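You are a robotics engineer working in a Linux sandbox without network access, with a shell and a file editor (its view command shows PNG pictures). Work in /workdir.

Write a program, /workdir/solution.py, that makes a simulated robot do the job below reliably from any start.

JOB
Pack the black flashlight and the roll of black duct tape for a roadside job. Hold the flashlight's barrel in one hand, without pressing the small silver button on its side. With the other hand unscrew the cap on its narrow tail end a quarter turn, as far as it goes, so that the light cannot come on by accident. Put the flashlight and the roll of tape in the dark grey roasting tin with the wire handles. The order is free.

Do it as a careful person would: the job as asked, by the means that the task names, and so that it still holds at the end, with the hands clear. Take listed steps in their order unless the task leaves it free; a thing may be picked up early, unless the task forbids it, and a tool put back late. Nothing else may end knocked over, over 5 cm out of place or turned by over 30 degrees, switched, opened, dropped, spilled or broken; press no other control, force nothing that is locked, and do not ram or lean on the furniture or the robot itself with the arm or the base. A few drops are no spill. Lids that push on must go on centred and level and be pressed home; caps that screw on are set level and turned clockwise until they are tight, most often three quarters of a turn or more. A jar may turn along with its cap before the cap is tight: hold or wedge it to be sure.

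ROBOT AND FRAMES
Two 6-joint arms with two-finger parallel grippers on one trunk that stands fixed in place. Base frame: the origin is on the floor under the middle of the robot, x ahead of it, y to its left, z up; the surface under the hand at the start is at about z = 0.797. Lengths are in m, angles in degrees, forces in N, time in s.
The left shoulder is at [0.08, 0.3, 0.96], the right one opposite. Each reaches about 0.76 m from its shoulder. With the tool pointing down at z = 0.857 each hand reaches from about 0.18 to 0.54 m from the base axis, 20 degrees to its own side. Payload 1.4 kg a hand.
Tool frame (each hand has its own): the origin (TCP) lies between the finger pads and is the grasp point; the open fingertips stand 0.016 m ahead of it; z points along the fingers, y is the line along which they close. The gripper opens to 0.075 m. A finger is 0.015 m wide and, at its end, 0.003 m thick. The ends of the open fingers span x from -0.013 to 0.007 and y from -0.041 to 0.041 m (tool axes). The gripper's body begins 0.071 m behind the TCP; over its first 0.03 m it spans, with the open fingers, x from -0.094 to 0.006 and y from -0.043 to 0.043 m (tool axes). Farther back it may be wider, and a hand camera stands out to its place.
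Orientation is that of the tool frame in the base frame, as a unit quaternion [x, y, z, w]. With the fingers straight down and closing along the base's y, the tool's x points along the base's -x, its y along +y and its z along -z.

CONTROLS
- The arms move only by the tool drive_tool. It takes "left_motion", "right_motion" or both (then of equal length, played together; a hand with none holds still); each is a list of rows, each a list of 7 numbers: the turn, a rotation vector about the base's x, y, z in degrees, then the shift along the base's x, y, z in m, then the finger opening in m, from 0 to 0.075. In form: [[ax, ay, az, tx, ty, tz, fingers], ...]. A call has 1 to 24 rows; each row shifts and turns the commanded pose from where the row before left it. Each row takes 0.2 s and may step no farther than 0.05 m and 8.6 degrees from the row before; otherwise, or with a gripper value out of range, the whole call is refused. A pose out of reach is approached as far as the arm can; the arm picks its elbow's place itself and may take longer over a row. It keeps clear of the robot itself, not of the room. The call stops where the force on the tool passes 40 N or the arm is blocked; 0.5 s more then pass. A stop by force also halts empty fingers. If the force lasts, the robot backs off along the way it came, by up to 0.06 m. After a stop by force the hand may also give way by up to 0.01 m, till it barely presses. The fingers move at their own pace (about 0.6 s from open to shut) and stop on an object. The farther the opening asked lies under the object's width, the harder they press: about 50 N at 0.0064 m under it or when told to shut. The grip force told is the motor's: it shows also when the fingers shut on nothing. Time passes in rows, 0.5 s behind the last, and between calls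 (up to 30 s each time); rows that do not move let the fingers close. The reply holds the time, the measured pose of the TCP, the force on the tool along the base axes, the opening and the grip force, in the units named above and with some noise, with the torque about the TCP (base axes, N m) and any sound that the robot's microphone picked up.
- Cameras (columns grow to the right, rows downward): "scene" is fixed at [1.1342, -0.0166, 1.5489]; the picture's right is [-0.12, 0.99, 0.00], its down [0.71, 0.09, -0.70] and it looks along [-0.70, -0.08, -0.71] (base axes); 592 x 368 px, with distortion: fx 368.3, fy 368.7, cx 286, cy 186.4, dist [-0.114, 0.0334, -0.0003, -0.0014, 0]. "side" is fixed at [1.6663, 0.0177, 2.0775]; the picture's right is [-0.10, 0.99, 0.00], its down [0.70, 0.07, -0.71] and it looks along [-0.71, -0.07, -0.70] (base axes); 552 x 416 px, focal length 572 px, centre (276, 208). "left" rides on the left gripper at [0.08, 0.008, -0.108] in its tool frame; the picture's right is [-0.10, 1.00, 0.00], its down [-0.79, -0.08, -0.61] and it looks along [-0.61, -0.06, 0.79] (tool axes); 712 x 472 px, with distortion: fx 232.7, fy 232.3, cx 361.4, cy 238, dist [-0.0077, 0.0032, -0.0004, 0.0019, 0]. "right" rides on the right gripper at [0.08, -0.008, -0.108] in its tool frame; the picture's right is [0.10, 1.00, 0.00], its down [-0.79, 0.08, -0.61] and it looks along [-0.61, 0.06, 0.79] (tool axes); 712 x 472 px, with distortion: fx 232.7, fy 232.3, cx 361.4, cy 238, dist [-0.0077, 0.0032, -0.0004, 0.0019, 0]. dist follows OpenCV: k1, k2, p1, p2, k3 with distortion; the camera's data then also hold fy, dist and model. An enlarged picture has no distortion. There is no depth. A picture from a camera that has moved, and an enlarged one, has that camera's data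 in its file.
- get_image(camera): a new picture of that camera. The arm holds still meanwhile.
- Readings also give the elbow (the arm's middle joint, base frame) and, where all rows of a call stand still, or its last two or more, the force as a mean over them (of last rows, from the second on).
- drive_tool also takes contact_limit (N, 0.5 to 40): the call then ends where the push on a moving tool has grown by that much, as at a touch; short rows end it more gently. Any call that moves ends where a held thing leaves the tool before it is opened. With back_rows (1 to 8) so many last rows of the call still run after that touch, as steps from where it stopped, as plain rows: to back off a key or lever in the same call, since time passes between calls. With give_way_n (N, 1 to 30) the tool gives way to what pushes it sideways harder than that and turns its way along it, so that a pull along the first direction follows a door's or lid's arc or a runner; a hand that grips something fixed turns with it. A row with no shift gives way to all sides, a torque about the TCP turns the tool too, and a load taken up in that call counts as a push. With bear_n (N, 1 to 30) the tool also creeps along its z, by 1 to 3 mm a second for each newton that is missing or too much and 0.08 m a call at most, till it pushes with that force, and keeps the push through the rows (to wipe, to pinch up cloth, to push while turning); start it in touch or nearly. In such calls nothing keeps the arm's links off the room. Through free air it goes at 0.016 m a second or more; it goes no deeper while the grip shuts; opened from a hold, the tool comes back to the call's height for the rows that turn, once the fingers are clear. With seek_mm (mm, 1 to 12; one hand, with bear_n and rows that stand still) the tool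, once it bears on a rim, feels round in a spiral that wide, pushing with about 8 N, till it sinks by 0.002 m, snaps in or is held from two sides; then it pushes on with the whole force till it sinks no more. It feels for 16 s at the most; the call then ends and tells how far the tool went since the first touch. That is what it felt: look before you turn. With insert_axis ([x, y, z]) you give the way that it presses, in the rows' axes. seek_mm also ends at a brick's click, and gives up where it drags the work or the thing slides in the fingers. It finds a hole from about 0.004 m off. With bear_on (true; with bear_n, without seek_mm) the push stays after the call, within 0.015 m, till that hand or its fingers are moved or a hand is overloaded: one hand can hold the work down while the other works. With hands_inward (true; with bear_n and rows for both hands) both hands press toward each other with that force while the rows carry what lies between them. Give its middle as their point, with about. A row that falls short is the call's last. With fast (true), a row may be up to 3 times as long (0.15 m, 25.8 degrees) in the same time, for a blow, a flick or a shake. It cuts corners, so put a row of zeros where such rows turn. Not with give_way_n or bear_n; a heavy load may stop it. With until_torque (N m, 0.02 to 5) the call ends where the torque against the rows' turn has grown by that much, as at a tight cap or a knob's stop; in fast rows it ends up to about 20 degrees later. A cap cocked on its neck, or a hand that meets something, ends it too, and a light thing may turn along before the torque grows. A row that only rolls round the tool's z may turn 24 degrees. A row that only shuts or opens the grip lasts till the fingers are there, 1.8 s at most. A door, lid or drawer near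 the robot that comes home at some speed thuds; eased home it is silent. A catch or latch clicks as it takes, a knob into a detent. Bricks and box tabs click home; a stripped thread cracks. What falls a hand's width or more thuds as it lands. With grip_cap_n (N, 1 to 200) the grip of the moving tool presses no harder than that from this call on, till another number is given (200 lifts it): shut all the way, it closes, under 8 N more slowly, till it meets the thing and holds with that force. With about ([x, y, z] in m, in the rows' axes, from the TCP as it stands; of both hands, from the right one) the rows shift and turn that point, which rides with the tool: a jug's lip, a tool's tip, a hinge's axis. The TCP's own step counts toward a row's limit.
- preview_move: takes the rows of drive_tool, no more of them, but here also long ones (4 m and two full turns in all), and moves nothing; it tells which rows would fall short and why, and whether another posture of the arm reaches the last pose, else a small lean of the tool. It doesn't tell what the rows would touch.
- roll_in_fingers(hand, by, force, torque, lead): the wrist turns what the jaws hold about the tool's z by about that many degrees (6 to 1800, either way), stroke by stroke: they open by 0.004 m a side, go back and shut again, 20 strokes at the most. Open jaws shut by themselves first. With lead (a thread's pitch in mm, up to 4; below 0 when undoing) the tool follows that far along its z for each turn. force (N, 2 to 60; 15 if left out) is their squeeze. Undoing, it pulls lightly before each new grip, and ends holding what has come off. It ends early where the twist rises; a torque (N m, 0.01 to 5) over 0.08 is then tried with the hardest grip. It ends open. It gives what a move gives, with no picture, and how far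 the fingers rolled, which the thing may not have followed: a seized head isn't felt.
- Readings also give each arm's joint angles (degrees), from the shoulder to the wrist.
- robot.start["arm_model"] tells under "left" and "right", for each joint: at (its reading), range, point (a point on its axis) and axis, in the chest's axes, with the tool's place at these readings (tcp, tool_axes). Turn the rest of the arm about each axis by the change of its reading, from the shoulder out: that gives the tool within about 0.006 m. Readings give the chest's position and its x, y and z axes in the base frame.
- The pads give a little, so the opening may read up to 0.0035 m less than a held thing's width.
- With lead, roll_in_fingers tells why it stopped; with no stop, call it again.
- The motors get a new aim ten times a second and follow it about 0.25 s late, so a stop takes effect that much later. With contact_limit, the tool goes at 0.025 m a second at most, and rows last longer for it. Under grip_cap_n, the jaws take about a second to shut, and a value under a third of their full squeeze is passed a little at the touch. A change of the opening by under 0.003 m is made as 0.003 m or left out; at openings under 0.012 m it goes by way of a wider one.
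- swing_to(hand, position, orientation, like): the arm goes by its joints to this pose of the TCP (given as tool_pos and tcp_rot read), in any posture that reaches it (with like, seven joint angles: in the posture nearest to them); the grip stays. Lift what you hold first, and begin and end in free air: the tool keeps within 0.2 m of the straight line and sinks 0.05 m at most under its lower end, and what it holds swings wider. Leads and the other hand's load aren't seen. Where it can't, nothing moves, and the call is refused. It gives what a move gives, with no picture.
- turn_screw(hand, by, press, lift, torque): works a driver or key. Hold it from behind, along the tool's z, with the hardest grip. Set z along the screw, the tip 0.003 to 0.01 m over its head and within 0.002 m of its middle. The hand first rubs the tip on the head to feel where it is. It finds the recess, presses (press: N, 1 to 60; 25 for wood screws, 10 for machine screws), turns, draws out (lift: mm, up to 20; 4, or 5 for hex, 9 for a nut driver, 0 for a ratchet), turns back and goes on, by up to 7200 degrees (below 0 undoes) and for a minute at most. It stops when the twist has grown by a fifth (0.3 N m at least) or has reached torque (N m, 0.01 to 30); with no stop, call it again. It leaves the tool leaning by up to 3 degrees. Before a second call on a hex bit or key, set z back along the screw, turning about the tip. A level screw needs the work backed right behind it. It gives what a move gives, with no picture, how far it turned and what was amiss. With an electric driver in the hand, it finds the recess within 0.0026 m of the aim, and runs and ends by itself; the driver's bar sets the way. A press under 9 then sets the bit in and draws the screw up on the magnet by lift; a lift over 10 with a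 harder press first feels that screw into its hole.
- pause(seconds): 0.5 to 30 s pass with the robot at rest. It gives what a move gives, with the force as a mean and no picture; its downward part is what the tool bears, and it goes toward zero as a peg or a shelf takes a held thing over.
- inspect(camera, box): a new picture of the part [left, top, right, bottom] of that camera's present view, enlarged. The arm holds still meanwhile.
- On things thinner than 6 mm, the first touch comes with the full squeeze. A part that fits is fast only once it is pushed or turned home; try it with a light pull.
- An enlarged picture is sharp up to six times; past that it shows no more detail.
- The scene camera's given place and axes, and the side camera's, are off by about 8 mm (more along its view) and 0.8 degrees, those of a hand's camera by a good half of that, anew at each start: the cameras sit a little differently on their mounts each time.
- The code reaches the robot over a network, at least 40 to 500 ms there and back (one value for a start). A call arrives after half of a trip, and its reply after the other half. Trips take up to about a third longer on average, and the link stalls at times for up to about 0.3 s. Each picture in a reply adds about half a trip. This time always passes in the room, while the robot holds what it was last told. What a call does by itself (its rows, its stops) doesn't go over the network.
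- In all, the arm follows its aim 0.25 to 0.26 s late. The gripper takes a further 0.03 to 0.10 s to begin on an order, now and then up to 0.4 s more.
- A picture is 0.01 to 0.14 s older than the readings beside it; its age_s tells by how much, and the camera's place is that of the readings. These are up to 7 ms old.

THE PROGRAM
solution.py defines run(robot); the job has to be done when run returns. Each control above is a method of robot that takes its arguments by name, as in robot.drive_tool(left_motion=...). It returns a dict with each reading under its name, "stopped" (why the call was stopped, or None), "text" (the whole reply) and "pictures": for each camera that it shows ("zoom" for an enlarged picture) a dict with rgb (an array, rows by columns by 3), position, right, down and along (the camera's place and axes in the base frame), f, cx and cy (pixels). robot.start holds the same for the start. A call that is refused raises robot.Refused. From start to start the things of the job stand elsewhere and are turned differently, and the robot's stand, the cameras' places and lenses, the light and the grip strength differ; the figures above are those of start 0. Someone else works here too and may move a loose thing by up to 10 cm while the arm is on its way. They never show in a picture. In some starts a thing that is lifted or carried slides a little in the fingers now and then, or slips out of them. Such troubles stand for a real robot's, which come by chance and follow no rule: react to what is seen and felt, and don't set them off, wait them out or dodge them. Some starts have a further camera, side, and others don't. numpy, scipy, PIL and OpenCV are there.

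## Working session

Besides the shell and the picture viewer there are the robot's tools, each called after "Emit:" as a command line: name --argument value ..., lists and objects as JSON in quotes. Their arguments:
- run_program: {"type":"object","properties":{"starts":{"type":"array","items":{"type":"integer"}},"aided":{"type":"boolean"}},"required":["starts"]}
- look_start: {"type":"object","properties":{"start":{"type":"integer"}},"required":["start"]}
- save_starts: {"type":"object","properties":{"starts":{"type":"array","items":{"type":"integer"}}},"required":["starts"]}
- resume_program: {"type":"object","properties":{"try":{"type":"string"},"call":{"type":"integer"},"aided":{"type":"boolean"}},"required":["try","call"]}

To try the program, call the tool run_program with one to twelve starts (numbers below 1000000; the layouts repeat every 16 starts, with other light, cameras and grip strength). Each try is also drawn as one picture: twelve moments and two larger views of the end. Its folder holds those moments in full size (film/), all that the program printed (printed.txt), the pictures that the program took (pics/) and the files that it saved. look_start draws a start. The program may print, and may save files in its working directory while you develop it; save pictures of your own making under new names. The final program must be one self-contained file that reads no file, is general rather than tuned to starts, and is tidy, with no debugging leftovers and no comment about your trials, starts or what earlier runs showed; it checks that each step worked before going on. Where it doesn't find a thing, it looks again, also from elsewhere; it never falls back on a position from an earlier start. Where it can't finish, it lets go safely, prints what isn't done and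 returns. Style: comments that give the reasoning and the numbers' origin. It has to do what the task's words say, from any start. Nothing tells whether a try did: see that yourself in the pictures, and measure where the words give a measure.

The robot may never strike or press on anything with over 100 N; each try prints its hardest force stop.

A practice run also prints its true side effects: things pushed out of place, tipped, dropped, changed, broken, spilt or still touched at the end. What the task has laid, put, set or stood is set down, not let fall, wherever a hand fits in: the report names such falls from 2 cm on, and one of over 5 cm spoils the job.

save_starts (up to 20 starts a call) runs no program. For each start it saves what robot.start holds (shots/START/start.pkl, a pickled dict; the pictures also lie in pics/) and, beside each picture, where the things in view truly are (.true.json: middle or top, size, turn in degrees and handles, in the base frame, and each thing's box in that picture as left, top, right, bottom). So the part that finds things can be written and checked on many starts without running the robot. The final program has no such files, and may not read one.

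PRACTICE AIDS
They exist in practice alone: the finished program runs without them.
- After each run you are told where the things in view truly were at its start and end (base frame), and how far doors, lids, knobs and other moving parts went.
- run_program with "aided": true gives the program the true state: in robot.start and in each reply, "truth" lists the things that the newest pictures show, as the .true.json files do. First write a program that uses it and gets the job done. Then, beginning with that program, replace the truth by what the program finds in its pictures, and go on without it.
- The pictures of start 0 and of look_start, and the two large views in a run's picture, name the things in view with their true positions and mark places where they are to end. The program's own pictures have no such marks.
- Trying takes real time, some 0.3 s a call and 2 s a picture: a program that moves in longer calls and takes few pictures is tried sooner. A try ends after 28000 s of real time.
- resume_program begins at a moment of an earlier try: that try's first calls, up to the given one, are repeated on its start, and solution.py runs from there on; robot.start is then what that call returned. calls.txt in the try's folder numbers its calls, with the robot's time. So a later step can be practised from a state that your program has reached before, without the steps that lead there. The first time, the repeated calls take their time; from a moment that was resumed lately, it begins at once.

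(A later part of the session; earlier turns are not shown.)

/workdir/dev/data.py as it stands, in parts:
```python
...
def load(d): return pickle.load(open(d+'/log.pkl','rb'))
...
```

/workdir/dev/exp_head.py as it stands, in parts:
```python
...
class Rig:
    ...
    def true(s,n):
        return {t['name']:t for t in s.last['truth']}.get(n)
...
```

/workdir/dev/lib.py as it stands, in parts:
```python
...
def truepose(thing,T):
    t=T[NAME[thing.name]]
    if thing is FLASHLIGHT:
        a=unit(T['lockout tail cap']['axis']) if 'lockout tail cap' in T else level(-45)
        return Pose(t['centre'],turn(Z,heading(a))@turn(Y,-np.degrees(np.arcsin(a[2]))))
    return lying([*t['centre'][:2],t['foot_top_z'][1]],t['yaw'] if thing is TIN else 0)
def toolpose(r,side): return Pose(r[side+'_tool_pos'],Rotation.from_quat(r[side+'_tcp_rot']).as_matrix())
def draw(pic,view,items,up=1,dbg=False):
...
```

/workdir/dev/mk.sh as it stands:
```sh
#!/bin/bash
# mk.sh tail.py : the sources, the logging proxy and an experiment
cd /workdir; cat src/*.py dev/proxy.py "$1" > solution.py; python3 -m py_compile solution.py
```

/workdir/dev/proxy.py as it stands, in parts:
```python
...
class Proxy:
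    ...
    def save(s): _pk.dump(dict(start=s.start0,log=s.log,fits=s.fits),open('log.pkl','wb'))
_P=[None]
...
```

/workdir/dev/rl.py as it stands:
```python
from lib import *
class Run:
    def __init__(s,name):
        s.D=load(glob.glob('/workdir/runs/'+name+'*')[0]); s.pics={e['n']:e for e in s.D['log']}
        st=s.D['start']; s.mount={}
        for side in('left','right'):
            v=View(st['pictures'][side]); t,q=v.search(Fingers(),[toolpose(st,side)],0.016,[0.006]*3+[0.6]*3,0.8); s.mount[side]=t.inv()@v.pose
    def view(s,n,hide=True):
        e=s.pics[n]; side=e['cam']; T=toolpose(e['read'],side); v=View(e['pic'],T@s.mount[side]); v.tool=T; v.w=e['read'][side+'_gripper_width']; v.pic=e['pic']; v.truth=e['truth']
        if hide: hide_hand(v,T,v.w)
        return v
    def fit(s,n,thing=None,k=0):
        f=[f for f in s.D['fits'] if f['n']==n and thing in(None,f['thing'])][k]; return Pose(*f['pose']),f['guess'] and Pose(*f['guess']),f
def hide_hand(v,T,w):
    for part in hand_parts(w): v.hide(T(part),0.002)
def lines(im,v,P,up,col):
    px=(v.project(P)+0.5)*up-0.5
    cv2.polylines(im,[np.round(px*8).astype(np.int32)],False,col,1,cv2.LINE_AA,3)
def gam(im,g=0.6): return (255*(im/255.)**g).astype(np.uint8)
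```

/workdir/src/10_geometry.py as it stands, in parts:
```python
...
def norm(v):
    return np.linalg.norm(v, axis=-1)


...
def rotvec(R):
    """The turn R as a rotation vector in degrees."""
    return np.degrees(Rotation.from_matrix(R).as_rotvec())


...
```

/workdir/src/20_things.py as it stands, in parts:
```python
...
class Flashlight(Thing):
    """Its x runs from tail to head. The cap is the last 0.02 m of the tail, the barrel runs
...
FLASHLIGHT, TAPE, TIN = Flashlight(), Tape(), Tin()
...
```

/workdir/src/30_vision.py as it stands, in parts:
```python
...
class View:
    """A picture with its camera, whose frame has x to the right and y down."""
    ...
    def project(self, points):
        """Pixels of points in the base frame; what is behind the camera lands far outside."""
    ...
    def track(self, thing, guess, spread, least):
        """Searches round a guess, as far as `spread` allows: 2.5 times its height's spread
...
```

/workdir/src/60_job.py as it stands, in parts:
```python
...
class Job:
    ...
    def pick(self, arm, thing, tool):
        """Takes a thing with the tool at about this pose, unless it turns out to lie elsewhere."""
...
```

View /workdir/view/a.png

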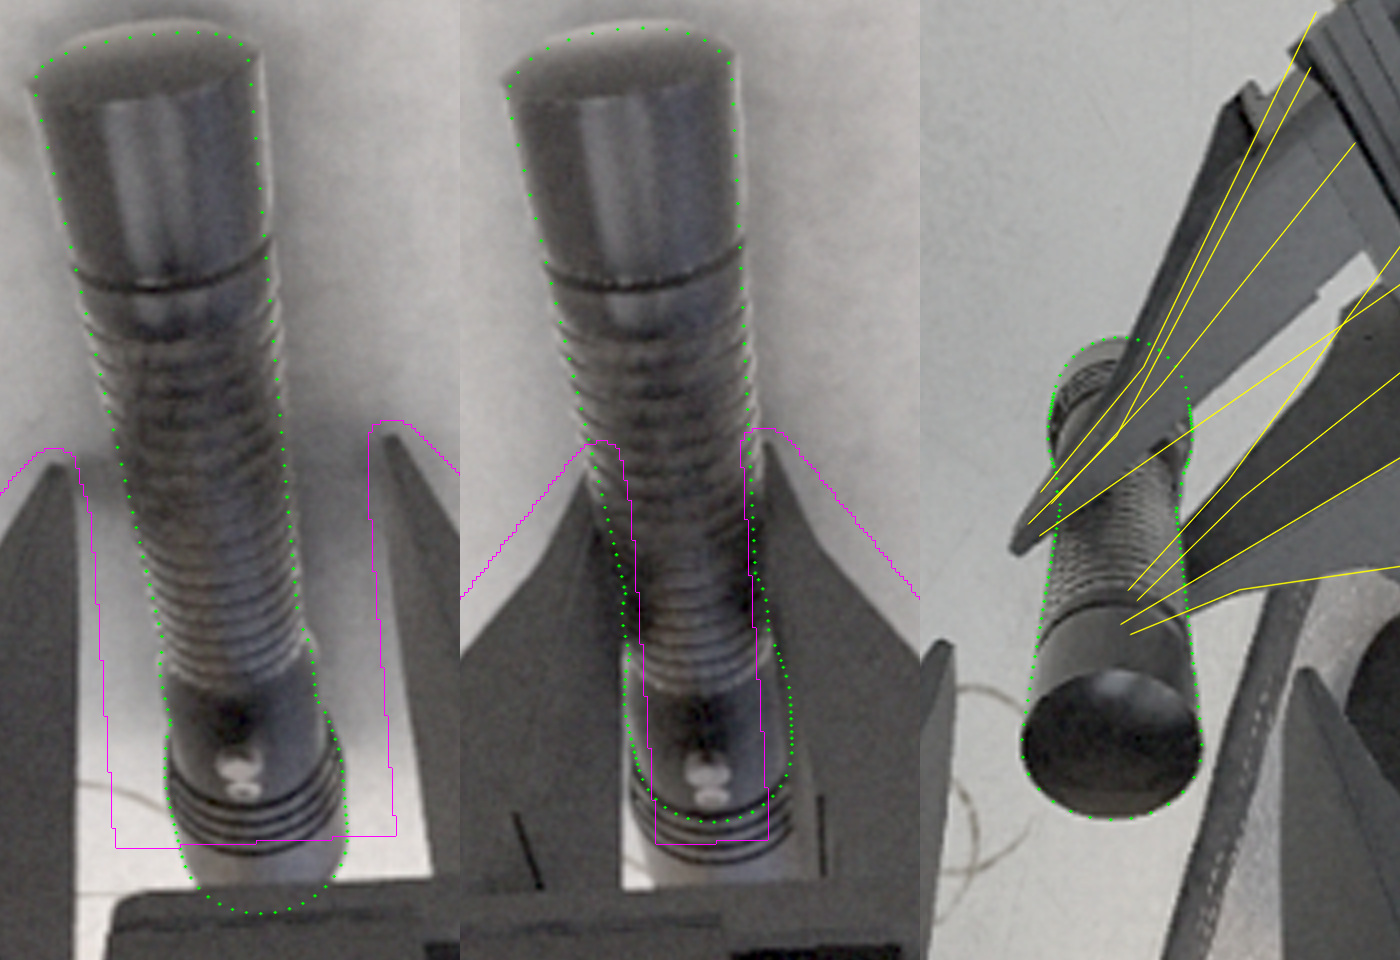

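```bash
cd /workdir && cat > dev/t10.py <<'E'
from rl import *
base=[p.copy() for p in Flashlight.parts]
def model(d,dt):
    m=Flashlight(); m.parts=[]
    for p in base:
        q=p.copy(); r=norm(q[:,1:]); q[:,1:]*=((r-d)/r)[:,None]; q[q[:,0]<-0.08,0]+=dt; m.parts.append(q)
    return m
items=[]
for d in sorted(glob.glob('runs/008_*')):
    R=Run(d[5:])
    for tag in('fl_high','fl_low'):
        for e in pick(R.D,tag,'left',False): v=R.view(e['n']); items.append((tag,v,truepose(FLASHLIGHT,e['truth'])))
    st=R.D['start']; T=toolpose(st,'left'); v=View(st['pictures']['left'],T@R.mount['left']); hide_hand(v,T,0.075); items.append(('start',v,truepose(FLASHLIGHT,e['truth'])))
R=Run('010_start0')
for n in(10,13,18): v=R.view(n); items.append(('r%d'%n,v,truepose(FLASHLIGHT,v.truth)))
for d,dt in((0,0),(0.0004,0),(0.0007,0),(0.001,0),(0.0007,0.001),(0.001,0.001)):
    m=model(d,dt); out={}
    for tag,v,P in items:
        F,q=v.track(m,P,[.05,.05,.012,3,8,20],0.45)
        out.setdefault(tag,[]).append([(F(-0.026*X)-P(-0.026*X))[2]*1000,rotvec(P.R.T@F.R)[1],q*100])
    print(d,dt,' | '.join('%s %s%s'%(t,np.mean(a,0).round(1),'±%s'%np.std(a,0).round(1)[:2] if len(a)>1 else '') for t,a in out.items()))
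E
python3 dev/t10.py; awk '/== pack/{f=1} f{print}' runs/010_start0/log.txt | cut -c1-165 | sed 's/ T \[[^]]*\]//'
```

```text
0 0 fl_high [-8.8 -6.  92.4]±[1.9 2.6] | fl_low [-6.7 -4.2 91.6]±[1.1 2.9] | start [-8.2 -2.3 72.2]±[6.7 1.7] | r10 [-8.6 -6.9 96.4] | r13 [-7.2 -6.2 94.1] | r18 [-5.6 -3.8 90.5]
0.0004 0 fl_high [-4.6 -3.3 96.4]±[1.8 2.8] | fl_low [-3.4 -2.4 94.5]±[1.4 2.9] | start [-4.8 -1.2 72.1]±[4.9 1.6] | r10 [-4.7 -4.5 97.8] | r13 [-3.7 -4.3 97. ] | r18 [-2.9 -3.3 89.6]
0.0007 0 fl_high [-1.3 -1.4 96.4]±[1.8 2.7] | fl_low [-0.7 -0.9 94.3]±[1.5 2.8] | start [-2.  -0.  72.5]±[4.2 1.9] | r10 [-1.6 -2.6 97.8] | r13 [-0.4 -2.3 97. ] | r18 [-0.8 -2.6 89.2]
0.001 0 fl_high [ 2.1  0.2 94.5]±[1.7 2.7] | fl_low [ 1.6  0.2 92. ]±[1.4 2.8] | start [ 0.8  0.8 71.1]±[3.6 1.9] | r10 [ 2.5 -0.5 96.3] | r13 [ 2.  -1.  93.3] | r18 [ 1.5 -2.3 87.3]
0.0007 0.001 fl_high [-1.1 -1.8 96.9]±[1.7 2.8] | fl_low [-0.7 -1.3 95.4]±[1.5 2.7] | start [-1.9 -0.2 72.4]±[4.2 1.8] | r10 [-0.9 -2.9 97.8] | r13 [-0.6 -2.9 96.3] | r18 [-0.5 -2.8 91.1]
0.001 0.001 fl_high [ 2.3 -0.2 95.2]±[1.7 2.5] | fl_low [ 1.8  0.  93. ]±[1.4 2.7] | start [ 0.4  0.3 72.4]±[3.2 2. ] | r10 [ 2.7 -1.1 95.5] | r13 [ 2.1 -1.4 95.5] | r18 [ 1.8 -2.2 88.2]
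== pack flashlight #109
-- route flashlight 0.61 left held relay ('held', array([-23.2,   0.3,   9.7]), array([  2., -10.,   1.]))
== lay left  #109
  #110 144s L 10x d[ 28  -8 -71] r[ 52 -13  -1] -> [469.6  62.4 876.5] q [ 29  51  54  76 101  90] F [-5  4 -2] w 0.024 50   
  #111 145s L 1x d[-2 -3 -9] r[1 0 0] -> [467.1  60.9 867.5] q [ 29  52  55  75 102  90] F [-2  2 -2] w 0.024 50   
  track #112 flashlight q=0.86 0.1s p[479  80 862] h60 off[-0.2 -0.8  3.5] rot[ 0.  -2.9  0. ] true[479  88 867]
  track #112 tin q=0.15 0.0s p[ 479 -216  847] h73 off[ 2.6 10.2 -0.1] rot[-0.   0.  -3.4] true[ 485 -226  822] y76
  find #112 tin q=0.00 0.0s
  #113 147s L 1x d[1 0 0] r[-2  1  0] -> [468.5  57.  867. ] q [ 29  52  55  75 100  90] F [ 1 -2  1] w 0.024 51   
  #114 148s L 1x d[0 3 0] r[-1  1  0] -> [466.9  62.1 865.7] q [28 52 55 75 99 89] F [-10   6  -3] w 0.024 50   
  #115 149s L 1x d[ 1 -1  1] r[0 0 0] -> [470.5  60.1 865.8] q [28 52 54 75 99 89] F [ 7 -5  0] w 0.024 50   
  #116 151s L 5x d[ -2   1 -31] r[0 0 0] -> [468.3  60.9 838.8] q [28 53 60 69 99 89] F [ 3 -2  0] w 0.024 50   
  #117 152s L 1x d[ 0  0 -5] r[0 0 0] -> [468.4  60.7 834.2] q [28 53 60 68 99 89] F [ 2 -1 -1] w 0.024 50   
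  #118 153s L 1x d[ 0  0 -2] r[0 0 0] -> [467.1  61.1 831.8] q [28 53 61 68 99 89] F [-4  2  0] w 0.024 50   
  #119 154s L 1x d[ 0  0 -4] r[0 0 0] -> [468.   60.4 829. ] q [28 53 61 67 99 89] F [ 4 -3  0] w 0.024 50   
  #120 155s L 1x d[ 0  0 -4] r[0 0 0] -> [469.4  59.9 827.1] q [28 53 61 67 99 89] F [-1  0  0] w 0.024 50   
  #121 156s L 1x d[ 0  0 -4] r[0 0 0] -> [468.4  60.5 821.8] q [28 54 61 66 99 89] F [0 0 0] w 0.024 51   
  #122 157s L 1x d[ 0  0 -4] r[0 0 0] -> [468.8  60.2 819.1] q [28 54 62 66 99 89] F [0 0 0] w 0.024 50   
  #123 158s L 1x d[ 0  0 -4] r[0 0 0] -> [468.9  60.2 817. ] q [28 54 62 65 99 89] F [ 1 -1  1] w 0.024 50   
  #124 159s L 1x d[ 0  0 -4] r[0 0 0] -> [469.3  60.3 816.2] q [28 54 62 65 99 89] F [ 4 -2  3] w 0.024 50   
  #125 160s L 1x d[ 0  0 -4] r[0 0 0] -> [469.3  60.  816. ] q [28 54 62 65 99 89] F [ 6 -3  4] w 0.024 50   
== release left #125
  #126 161s L 1x d[0 0 0] r[0 0 0] -> [464.   62.5 816.4] q [28 54 63 66 99 89] F [ 3 -2  5] w 0.0398 0 {'grip_cap_n': 200.0}  
  #127 164s L 7x d[ 0  0 90] r[-1 -1  0] -> [465.6  62.6 889.1] q [28 50 52 79 99 89] F [-2  1 -2] w 0.04 0   
  track #128 tin q=0.00 0.0s p[ 493 -234  850] h86 off[15.9 -7.4  2.7] rot[ 0.  0. 10.] true[ 485 -226  822] y76
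  find #128 tin q=0.00 0.0s
  track #128 flashlight q=0.96 0.2s p[482  82 813] h61 off[ 1.5  2.4 -0.9] rot[ 0.1 -5.1  0.8] true[479  87 814]
-- route flashlight 0.88 right pick direct None
== pick right flashlight  #128
  #129 166s L 1x d[ 0  0 25] r[-1 -1  0] -> [468.3  62.7 916.6] q [28 49 49 82 99 89] F [11 -7  2] w 0.04 0   
  #130 170s L 17x d[-138  497   70] r[  5  -4 -16] -> [329.3 557.5 994.5] q [-44  18  80  67  90   1] F [-4 -6 -3] w 0.04 0   
  #131 172s L 1x d[ 1  3 -7] r[0 1 0] -> [330.8 560.7 990.2] q [-44  18  80  66  90   1] F [-4 -4 -2] w 0.04 0   
  #132 177s R 21x d[141 619 -77] r[  0 -10 106] -> [471.4  56.  918.2] q [ 40  54  41  61  83 -19] F [0 0 0] w 0.0449 0   
  #133 178s R 1x d[ -2   3 -12] r[0 1 1] -> [468.7  59.1 905.1] q [ 40  56  40  61  82 -19] F [-1 -2  0] w 0.0449 0   
  #134 179s R 1x d[0 0 0] r[0 0 0] -> [468.7  58.9 904.6] q [ 40  56  40  61  82 -19] F [-6 -5 -1] w 0.0517 0 {'grip_cap_n': 200.0}  
  track #135 flashlight q=0.95 0.2s p[480 102 817] h64 off[-2.6 20.9  3.1] rot[-0.5 -6.5  3.5] true[479  87 814]
  #136 182s R 6x d[  0  20 -43] r[ 5 -3  3] -> [468.1  75.9 850. ] q [ 41  54  58  42  80 -20] F [5 2 0] w 0.0517 0   
  #137 183s R 1x d[0 2 9] r[ 1 -1  0] -> [467.8  77.9 856.1] q [ 41  53  58  41  79 -21] F [ 5  3 -1] w 0.0517 0   
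  #138 184s R 1x d[1 1 4] r[0 0 0] -> [469.   79.2 861.5] q [ 41  53  57  42  79 -21] F [-1 -1 -2] w 0.0517 0   
  track #139 flashlight q=0.87 0.2s p[478 100 819] h65 off[-1.5 -2.3  2.4] rot[0.1 0.5 0.1] true[479  87 814]
  #140 186s R 5x d[ -2  -3 -43] r[0 0 0] -> [468.9  79.9 835.3] q [ 41  53  63  35  79 -21] F [1 0 2] w 0.0517 0   
  #141 187s R 1x d[ -1  -3 -12] r[-1  1  0] -> [465.8  76.1 822.1] q [ 41  54  64  34  79 -21] F [-9 -7  0] w 0.0517 0   
  #142 188s R 1x d[ 1  0 -3] r[0 0 0] -> [466.1  77.2 820.6] q [ 41  54  63  35  79 -21] F [-7 -7  1] w 0.0517 0   
  #143 189s R 1x d[ 1 -1 -1] r[0 0 0] -> [466.5  77.3 820.7] q [ 41  54  63  35  80 -21] F [-1 -2  3] w 0.0517 0   
  track #144 flashlight q=0.81 0.2s p[478  98 819] h64 off[-0.7 -2.4  0.1] rot[-0.1  0.6 -0.1] true[479  87 814]
  #145 191s R 1x d[ 0 -3 -1] r[-1  0  0] -> [466.9  76.6 820.8] q [ 41  54  63  35  79 -21] F [1 2 2] w 0.0517 1   
  #146 192s R 1x d[ 0 -2 -1] r[0 0 0] -> [467.   76.2 820.4] q [ 41  54  63  35  80 -21] F [-3 -3  3] w 0.0517 0   
  #147 193s R 1x d[-1 -2 -1] r[0 0 0] -> [467.   76.2 820.6] q [ 41  54  63  35  80 -21] F [3 2 3] w 0.0517 0   
  #148 194s R 1x d[0 0 0] r[0 0 0] -> [466.7  76.1 820.3] q [ 41  54  63  35  80 -21] F [-2 -2  4] w 0.024 50 {'grip_cap_n': 200.0}  
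  #149 196s R 5x d[ 0  0 42] r[0 0 0] -> [457.6  66.9 834. ] q [ 41  54  60  43  80 -21] F [-2 -4 -5] w 0.024 50   
  track #150 flashlight q=0.91 0.1s p[468  88 831] h64 off[-0.3 -0.9 -0.5] rot[-0.   0.6 -0.8] true[469  78 825]
-- route flashlight 0.89 right held direct ('held', array([-23. ,  -0.2,   4.4]), array([  0., -22.,   1.]))
== lay right #150
  #151 199s R 4x d[ 0  0 69] r[0 0 0] -> [460.2  68.2 906.6] q [ 41  54  44  58  80 -21] F [-6 -6 -6] w 0.024 50   
  #152 204s R 19x d[  -6 -336   -2] r[  -8    2 -118] -> [ 457.3 -259.9  907.9] q [ 10  25  90  55 112  60] F [ 5  1 -2] w 0.024 50   
  #153 205s R 1x d[-3 -8 -4] r[ 1 -2 -1] -> [ 451.6 -269.8  904.7] q [  8  22  95  51 112  60] F [ 5  2 -3] w 0.024 50   
  track #154 flashlight q=0.91 0.1s p[ 465 -288  899] h-54 off[ 0.2  0.8 -2.4] rot[0.  2.5 0.4] true[ 464 -289  901]
  track #154 tin q=0.90 0.1s p[ 486 -231  844] h76 off[ 9.4 -4.9 -3.1] rot[-1.7 -1.6  0.5] true[ 485 -226  822] y76
  #155 207s R 1x d[11 -2  0] r[ 0 -3  1] -> [ 461.3 -270.3  903.2] q [  8  21  97  47 112  59] F [-3  1 -3] w 0.024 50   
  #156 208s R 1x d[ 3 -2  1] r[ 0 -1  0] -> [ 463.  -271.9  903.6] q [  8  21  97  46 112  59] F [-2  1 -1] w 0.024 50   
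  #157 209s R 1x d[2 0 1] r[0 0 0] -> [ 464.4 -272.2  904. ] q [  8  21  97  46 112  59] F [ 0 -1 -2] w 0.024 50   
  #158 212s R 9x d[  1   0 -73] r[0 0 0] -> [ 469.7 -273.7  841.4] q [  8  26 105  31 113  59] F [1 0 1] w 0.024 50   
  #159 213s R 1x d[ -4   1 -11] r[0 1 0] -> [ 463.6 -273.2  827.9] q [  8  27 107  30 113  59] F [-6 -1 -2] w 0.024 50   
  #160 214s R 1x d[1 1 0] r[0 0 0] -> [ 463.9 -274.3  826.9] q [  8  28 107  30 113  59] F [-7 -1 -3] w 0.024 50   
  #161 215s R 1x d[1 1 1] r[0 0 0] -> [ 464.8 -271.5  827.4] q [  8  28 106  30 112  59] F [-7 -1 -1] w 0.024 50   
  #162 216s R 1x d[ 0  0 -4] r[0 0 0] -> [ 464.4 -273.   825.3] q [  8  28 106  30 112  59] F [ 2  1 -1] w 0.024 50   
  #163 217s R 1x d[ 0  0 -4] r[0 0 0] -> [ 466.1 -271.7  823.2] q [  8  28 106  29 112  59] F [0 0 0] w 0.024 51   
  #164 218s R 1x d[ 0  0 -4] r[0 0 0] -> [ 467.8 -271.8  821.8] q [  8  29 106  29 112  59] F [-2  0  2] w 0.024 50   
  #165 219s R 1x d[-1  0 -4] r[0 0 0] -> [ 468.1 -271.8  820.9] q [  8  29 107  28 112  59] F [2 0 2] w 0.024 50   
== release right #165
  #166 221s R 1x d[0 0 0] r[0 0 0] -> [ 467.6 -271.8  821. ] q [  8  29 107  28 112  59] F [0 1 0] w 0.04 0 {'grip_cap_n': 200.0}  
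  #167 223s R 7x d[ 0  0 90] r[0 0 0] -> [ 467.4 -272.7  900.1] q [  8  22  97  45 112  59] F [ 1  0 -2] w 0.04 0   
  track #168 tin q=0.89 0.1s p[ 485 -233  844] h77 off[-1.2 -1.3 -3. ] rot[-1.9 -1.3  0.1] true[ 485 -226  822] y76
  track #168 flashlight q=0.80 0.1s p[ 478 -280  815] h-54 off[-4.4 10.   1.5] rot[0.2 1.8 0.1] true[ 481 -290  818]
== pack tape #168
-- route tape -1.95 left pick direct None
== haul #168
  #169 226s R 1x d[ 0  0 15] r[0 0 0] -> [ 468.4 -272.5  915.2] q [  8  21  94  48 112  59] F [-1 -1 -3] w 0.04 0   
  #170 229s R 12x d[-138 -288   72] r[ 8 10  8] -> [ 331.3 -560.6  995.7] q [-44  18  80  66  90   2] F [-4  4 -2] w 0.04 0   
  #171 230s R 1x d[-1  1 -9] r[1 1 0] -> [ 331.5 -560.9  988.7] q [-44  19  80  66  90   1] F [-2  2  0] w 0.04 0   
  #172 235s L 19x d[ 371 -434  -67] r[ 10 -38 -60] -> [701.5 131.  923.1] q [15 55 53 16 90  0] F [-8  2  0] w 0.04 0   
  #173 236s L 1x d[  0  -4 -20] r[0 0 0] -> [702.9 127.8 906.1] q [15 56 56 12 90  0] F [ 8 -1  1] w 0.04 0   
  #174 238s L 1x d[0 0 0] r[0 0 0] -> [702.1 127.4 904.8] q [15 56 56 12 90  0] F [-4  2  0] w 0.0 38 {'grip_cap_n': 200.0}  
  track #175 tape q=0.50 0.0s p[758 105 858] h-1 off[ 8.5 -9.  11.1] rot[ 0.1 -0.7  0.3] true[751 114 824]
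  find #175 tape q=0.48 0.1s p[758 106 858] h-1 true[751 114 824]
TROUBLE the left hand's camera does not show the tape
```

```bash
cd /workdir && cat > dev/t11.py <<'E'
from rl import *
R=Run('010_start0'); out=[]
v=R.view(175); F,G,f=R.fit(175); F,q=v.fit(TAPE,F,G,f['args'][0],0.45); print(q)
c=v.project(F.p); im=draw(v.pic,v,[],3,True); out.append(im[0:3*236,int(c[0]-118)*3:int(c[0]+118)*3])
a=np.vstack([cv2.resize(cv2.imread('runs/010_start0/looks/%03d.jpg'%n)[...,::-1],(534,354)) for n in(154,168)])
cv2.imwrite('view/a.png',np.hstack(out+[a])[...,::-1])
E
python3 dev/t11.py
```

```text
0.9707052
```

View /workdir/view/a.png

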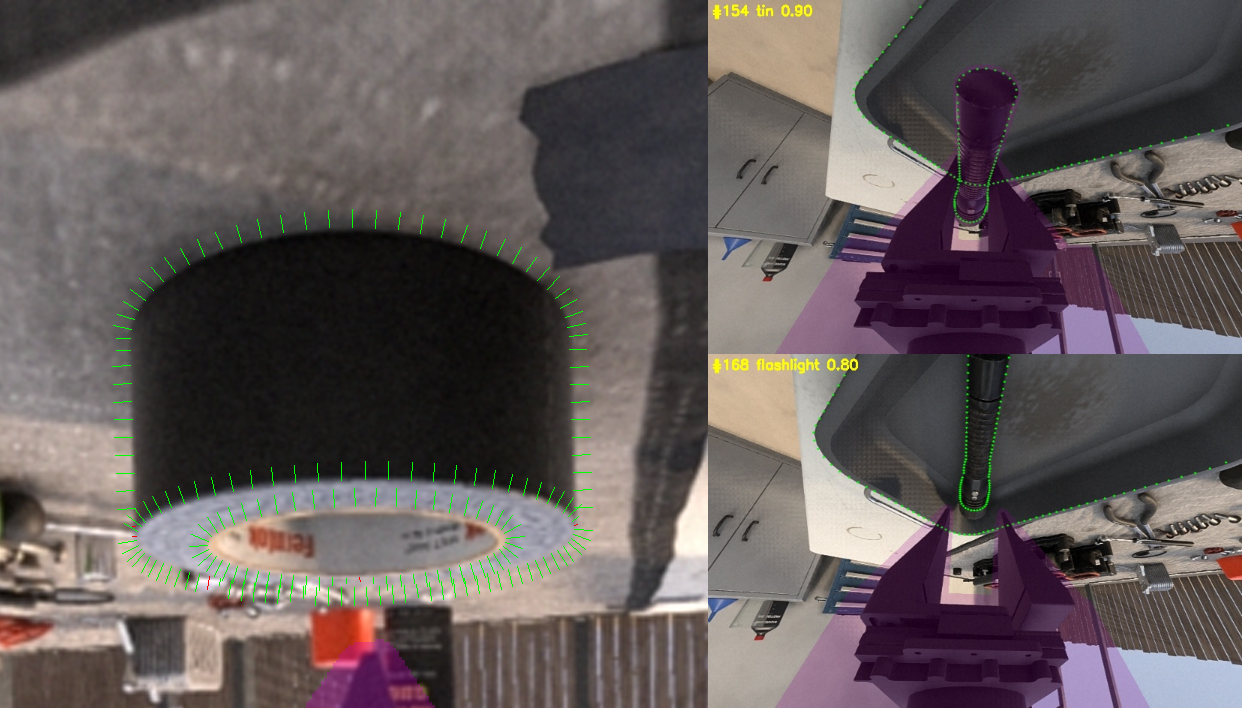

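```bash
cd /workdir && sed -n 46,52p runs/010_start0/calls.txt | cut -c1-150; cat > dev/e5.py <<'E'
def run(robot):
    P=_P[0]=Proxy(robot); P.tag='twist'
    def R(): return Rotation.from_quat(P.read['right_tcp_rot']).as_matrix()
    def cap(): P.get_image(camera='left'); t=P.truth; return 'cap %.1f btn-axis %s'%(t['lockout tail cap']['now'],t['flashlight button']['axis'])
    R0=R()
    for force,sign,n in((30,-1,5),(30,1,5),(45,-1,5),(45,1,5)):
        P.drive_tool(right_motion=[[0]*6+[0.0]],grip_cap_n=force); out=[]
        for k in range(n):
            P.drive_tool(right_motion=[[*map(float,sign*5*R()[:,2]),0,0,0,0.0]]*2)
            out.append('%.0f:%.2f'%(rotvec(R0.T@R())[2],np.array(P.read['right_ft_torque'])@R()[:,2]))
            if k in(1,4): out.append(cap())
        print(force,sign,P.read['right_finger_force'],*out)
        P.drive_tool(right_motion=[[0]*6+[0.04]],grip_cap_n=200)
    P.save()
E
dev/mk.sh dev/e5.py
```

```text
46 73.8 s drive_tool
47 74.1 s get_image
48 75.5 s drive_tool
49 78.1 s drive_tool
50 78.4 s get_image
51 79.9 s drive_tool
52 80.2 s get_image
```

Emit:
resume_program --try "010_start0" --call 48 --aided true

```text
start 0: the program ran to its end; ended at 115 s after 36 calls; force stops 0; side effects: flashlight is still touched; picture: runs/011_start0/film.png
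truly, at the start (base frame, m): flashlight middle [0.472, 0.138, 0.814], turned 45.0 degrees; lockout tail cap middle [0.416, 0.194, 0.81], turned to 0.0 degrees (shut 0.0, open 90.0); roasting tin middle [0.485, -0.226, 0.822], turned 76.0 degrees; duct tape roll middle [0.751, 0.114, 0.824], turned -76.0 degrees; flashlight button middle [0.485, 0.125, 0.831], slid to -0.0 (shut 0.0, open 0.002); near left captive bolt middle [0.742, -0.327, 0.847], slid to -0.0 (shut 0.0, open 0.01); steel parts dish middle [0.74, 0.36, 0.818], turned -90.0 degrees; port gasket middle [0.781, -0.388, 0.869], turned -90.0 degrees; rail bolt middle [0.77, -0.447, 0.853], turned -90.0 degrees; trim clip tool middle [0.786, -0.052, 0.813], turned -90.0 degrees; universal joint middle [0.805, -0.272, 0.807], turned 57.0 degrees; swivel drive middle [0.814, -0.286, 0.807], turned to 0.0 degrees (shut -10.0, open 115.0); sponge middle [0.71, 0.58, 0.813]; pliers handle middle [0.811, -0.216, 0.805], turned to -0.0 degrees (shut 0.0, open 22.0); hose pliers middle [0.822, -0.198, 0.805], turned -90.0 degrees; port gasket middle [0.834, -0.338, 0.869], turned -90.0 degrees
truly, at the end (base frame, m): flashlight middle [0.455, 0.092, 0.919], turned 158.0 degrees; lockout tail cap middle [0.427, 0.042, 0.975], turned to 48.6 degrees (shut 0.0, open 90.0); roasting tin middle [0.485, -0.226, 0.822], turned 76.0 degrees; duct tape roll middle [0.751, 0.114, 0.824], turned -76.0 degrees; flashlight button middle [0.465, 0.114, 0.917], slid to -0.0 (shut 0.0, open 0.002); trim clip tool middle [0.786, -0.052, 0.813], turned -90.0 degrees; steel parts dish middle [0.74, 0.36, 0.818], turned -90.0 degrees
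truly, parts that move: lockout tail cap turns from 0 (shut) to 90 (open) degrees: 0 at the start, 0 to 48.6 on the way, 48.6 at the end; flashlight button slides from 0 (shut) to 2 (open) mm: -0 at the start, -0 to -0 on the way, -0 at the end; near left captive bolt slides from 0 (shut) to 10 (open) mm: -0 at the start, -0 to -0 on the way, -0 at the end; swivel drive turns from -10 (shut) to 115 (open) degrees: 0 at the start, 0 to 0 on the way, 0 at the end; pliers handle turns from 0 (shut) to 22 (open) degrees: -0 at the start, -0 to -0 on the way, -0 at the end; near third captive bolt slides from 0 (shut) to 10 (open) mm: -0 at the start, -0 to -0 on the way, -0 at the end
30 -1 27.5 -8:0.19 -17:0.34 cap -0.0 btn-axis [-0.18, -0.7, -0.69] -27:0.31 -38:0.22 -47:0.43 cap -0.0 btn-axis [-0.18, -0.71, -0.68]
30 1 28.8 -41:-0.05 -31:-0.05 cap 17.7 btn-axis [-0.18, -0.7, -0.69] -21:-0.05 -10:-0.04 -0:-0.06 cap 47.7 btn-axis [-0.18, -0.69, -0.7]
45 -1 49.8 -9:0.04 -19:0.07 cap 28.0 btn-axis [-0.19, -0.7, -0.69] -29:0.14 -39:0.03 -48:0.27 cap -0.0 btn-axis [-0.18, -0.7, -0.69]
45 1 49.7 -41:-0.14 -31:-0.12 cap 18.6 btn-axis [-0.18, -0.7, -0.7] -21:-0.14 -11:-0.01 -0:-0.04 cap 48.6 btn-axis [-0.18, -0.69, -0.7]
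```

```bash
cd /workdir && python3 - <<'E'
import json,glob,numpy as np
o=[]
for d in sorted(glob.glob('/workdir/shots/*')):
    T={}
    for g in glob.glob(d+'/pics/*.true.json'): T.update({t['name']:t for t in json.load(open(g))['things']})
    c=T['lockout tail cap']; o.append((int(np.sign((np.array(T['flashlight']['centre'])-c['centre'])@c['axis'])),c['now'],tuple(c['shut_open'])))
print(len(o),set(o))
E
cat > dev/e5.py <<'E'
def run(robot):
    P=_P[0]=Proxy(robot); P.tag='twist'
    def R(): return Rotation.from_quat(P.read['right_tcp_rot']).as_matrix()
    def cap(): P.get_image(camera='left'); t=P.truth; return 'cap %.1f'%(t['lockout tail cap']['now'])
    R0=R()
    def roll(to,op,step=5,**k):
        d=to-rotvec(R0.T@R())[2]; n=int(np.ceil(abs(d)/step))
        r=P.drive_tool(right_motion=[[*map(float,d/n*R()[:,2]),0,0,0,op]]*n,**k)
        return '%.0f tz%.2f %s'%(rotvec(R0.T@R())[2],np.array(P.read['right_ft_torque'])@R()[:,2],(r['stopped'] or '')[:70])
    def grip(f): P.drive_tool(right_motion=[[0]*6+[0.0]],grip_cap_n=f); return 'grip %.1f'%P.read['right_finger_force']
    def opn(): P.drive_tool(right_motion=[[0]*6+[0.04]],grip_cap_n=200)
    for f,tq in((28,0.12),(28,0.12)):
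        roll(-58,0.04,8); print(grip(f),tq,roll(0,0.0,until_torque=tq),cap()); opn()
    print('released',cap())
    for tq in(0.05,0.1,0.15):
        roll(0,0.04,8); grip(28); print('back',roll(-58,0.0,until_torque=tq),cap(),'| forth',roll(0,0.0,until_torque=tq),cap(),'| on',roll(10,0.0,until_torque=tq),cap()); opn()
    for f in(3,6,10):
        roll(0,0.04,8); print(grip(f),roll(-25,0.0),cap()); opn()
    P.save()
E
dev/mk.sh dev/e5.py
```

```text
36 {(1, 0.0, (0.0, 90.0))}
```

Emit:
resume_program --try "010_start0" --call 48 --aided true

```text
start 0: the program ran to its end; ended at 175 s after 53 calls; force stops 0; side effects: flashlight is still touched; picture: runs/012_start0/film.png
truly, at the start (base frame, m): flashlight middle [0.472, 0.138, 0.814], turned 45.0 degrees; lockout tail cap middle [0.416, 0.194, 0.81], turned to 0.0 degrees (shut 0.0, open 90.0); roasting tin middle [0.485, -0.226, 0.822], turned 76.0 degrees; duct tape roll middle [0.751, 0.114, 0.824], turned -76.0 degrees; flashlight button middle [0.485, 0.125, 0.831], slid to -0.0 (shut 0.0, open 0.002); near left captive bolt middle [0.742, -0.327, 0.847], slid to -0.0 (shut 0.0, open 0.01); steel parts dish middle [0.74, 0.36, 0.818], turned -90.0 degrees; port gasket middle [0.781, -0.388, 0.869], turned -90.0 degrees; rail bolt middle [0.77, -0.447, 0.853], turned -90.0 degrees; trim clip tool middle [0.786, -0.052, 0.813], turned -90.0 degrees; universal joint middle [0.805, -0.272, 0.807], turned 57.0 degrees; swivel drive middle [0.814, -0.286, 0.807], turned to 0.0 degrees (shut -10.0, open 115.0); sponge middle [0.71, 0.58, 0.813]; pliers handle middle [0.811, -0.216, 0.805], turned to -0.0 degrees (shut 0.0, open 22.0); hose pliers middle [0.822, -0.198, 0.805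], turned -90.0 degrees; port gasket middle [0.834, -0.338, 0.869], turned -90.0 degrees
truly, at the end (base frame, m): flashlight middle [0.459, 0.105, 0.903], turned 157.0 degrees; lockout tail cap middle [0.431, 0.052, 0.957], turned to 90.0 degrees (shut 0.0, open 90.0); roasting tin middle [0.485, -0.226, 0.822], turned 76.0 degrees; duct tape roll middle [0.751, 0.114, 0.824], turned -76.0 degrees; flashlight button middle [0.468, 0.127, 0.903], slid to -0.0 (shut 0.0, open 0.002); trim clip tool middle [0.786, -0.052, 0.813], turned -90.0 degrees; steel parts dish middle [0.74, 0.36, 0.818], turned -90.0 degrees; 13 mm hex socket middle [0.857, -0.067, 0.813], turned 110.0 degrees
truly, parts that move: lockout tail cap turns from 0 (shut) to 90 (open) degrees: 0 at the start, 0 to 90 on the way, 90 at the end; flashlight button slides from 0 (shut) to 2 (open) mm: -0 at the start, -0 to -0 on the way, -0 at the end; near left captive bolt slides from 0 (shut) to 10 (open) mm: -0 at the start, -0 to -0 on the way, -0 at the end; swivel drive turns from -10 (shut) to 115 (open) degrees: 0 at the start, 0 to 0 on the way, 0 at the end; pliers handle turns from 0 (shut) to 22 (open) degrees: -0 at the start, -0 to -0 on the way, -0 at the end; near third captive bolt slides from 0 (shut) to 10 (open) mm: -0 at the start, -0 to -0 on the way, -0 at the end
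grip 29.5 0.12 -1 tz-0.04  cap 57.1
grip 24.1 0.12 -15 tz-0.04 stopped in row 10 (right hand): the torque grew by the amount asked; t cap 88.3
released cap 88.3
back -57 tz0.06  cap 31.2 | forth -1 tz-0.07  cap 86.6 | on 10 tz-0.14  cap 90.0
back -57 tz0.05  cap 33.1 | forth -2 tz-0.03  cap 88.2 | on 10 tz-0.13  cap 90.0
back -57 tz0.11  cap 33.2 | forth -2 tz-0.09  cap 88.2 | on 10 tz-0.08  cap 90.0
grip 5.8 -25 tz0.00 stopped in row 6 (right hand): the held thing left the tool; the comma cap 90.0
grip 4.6 -13 tz-0.01 stopped in row 4 (right hand): the held thing left the tool; the comma cap 90.0
grip 0.1 -25 tz0.01  cap 90.0
```

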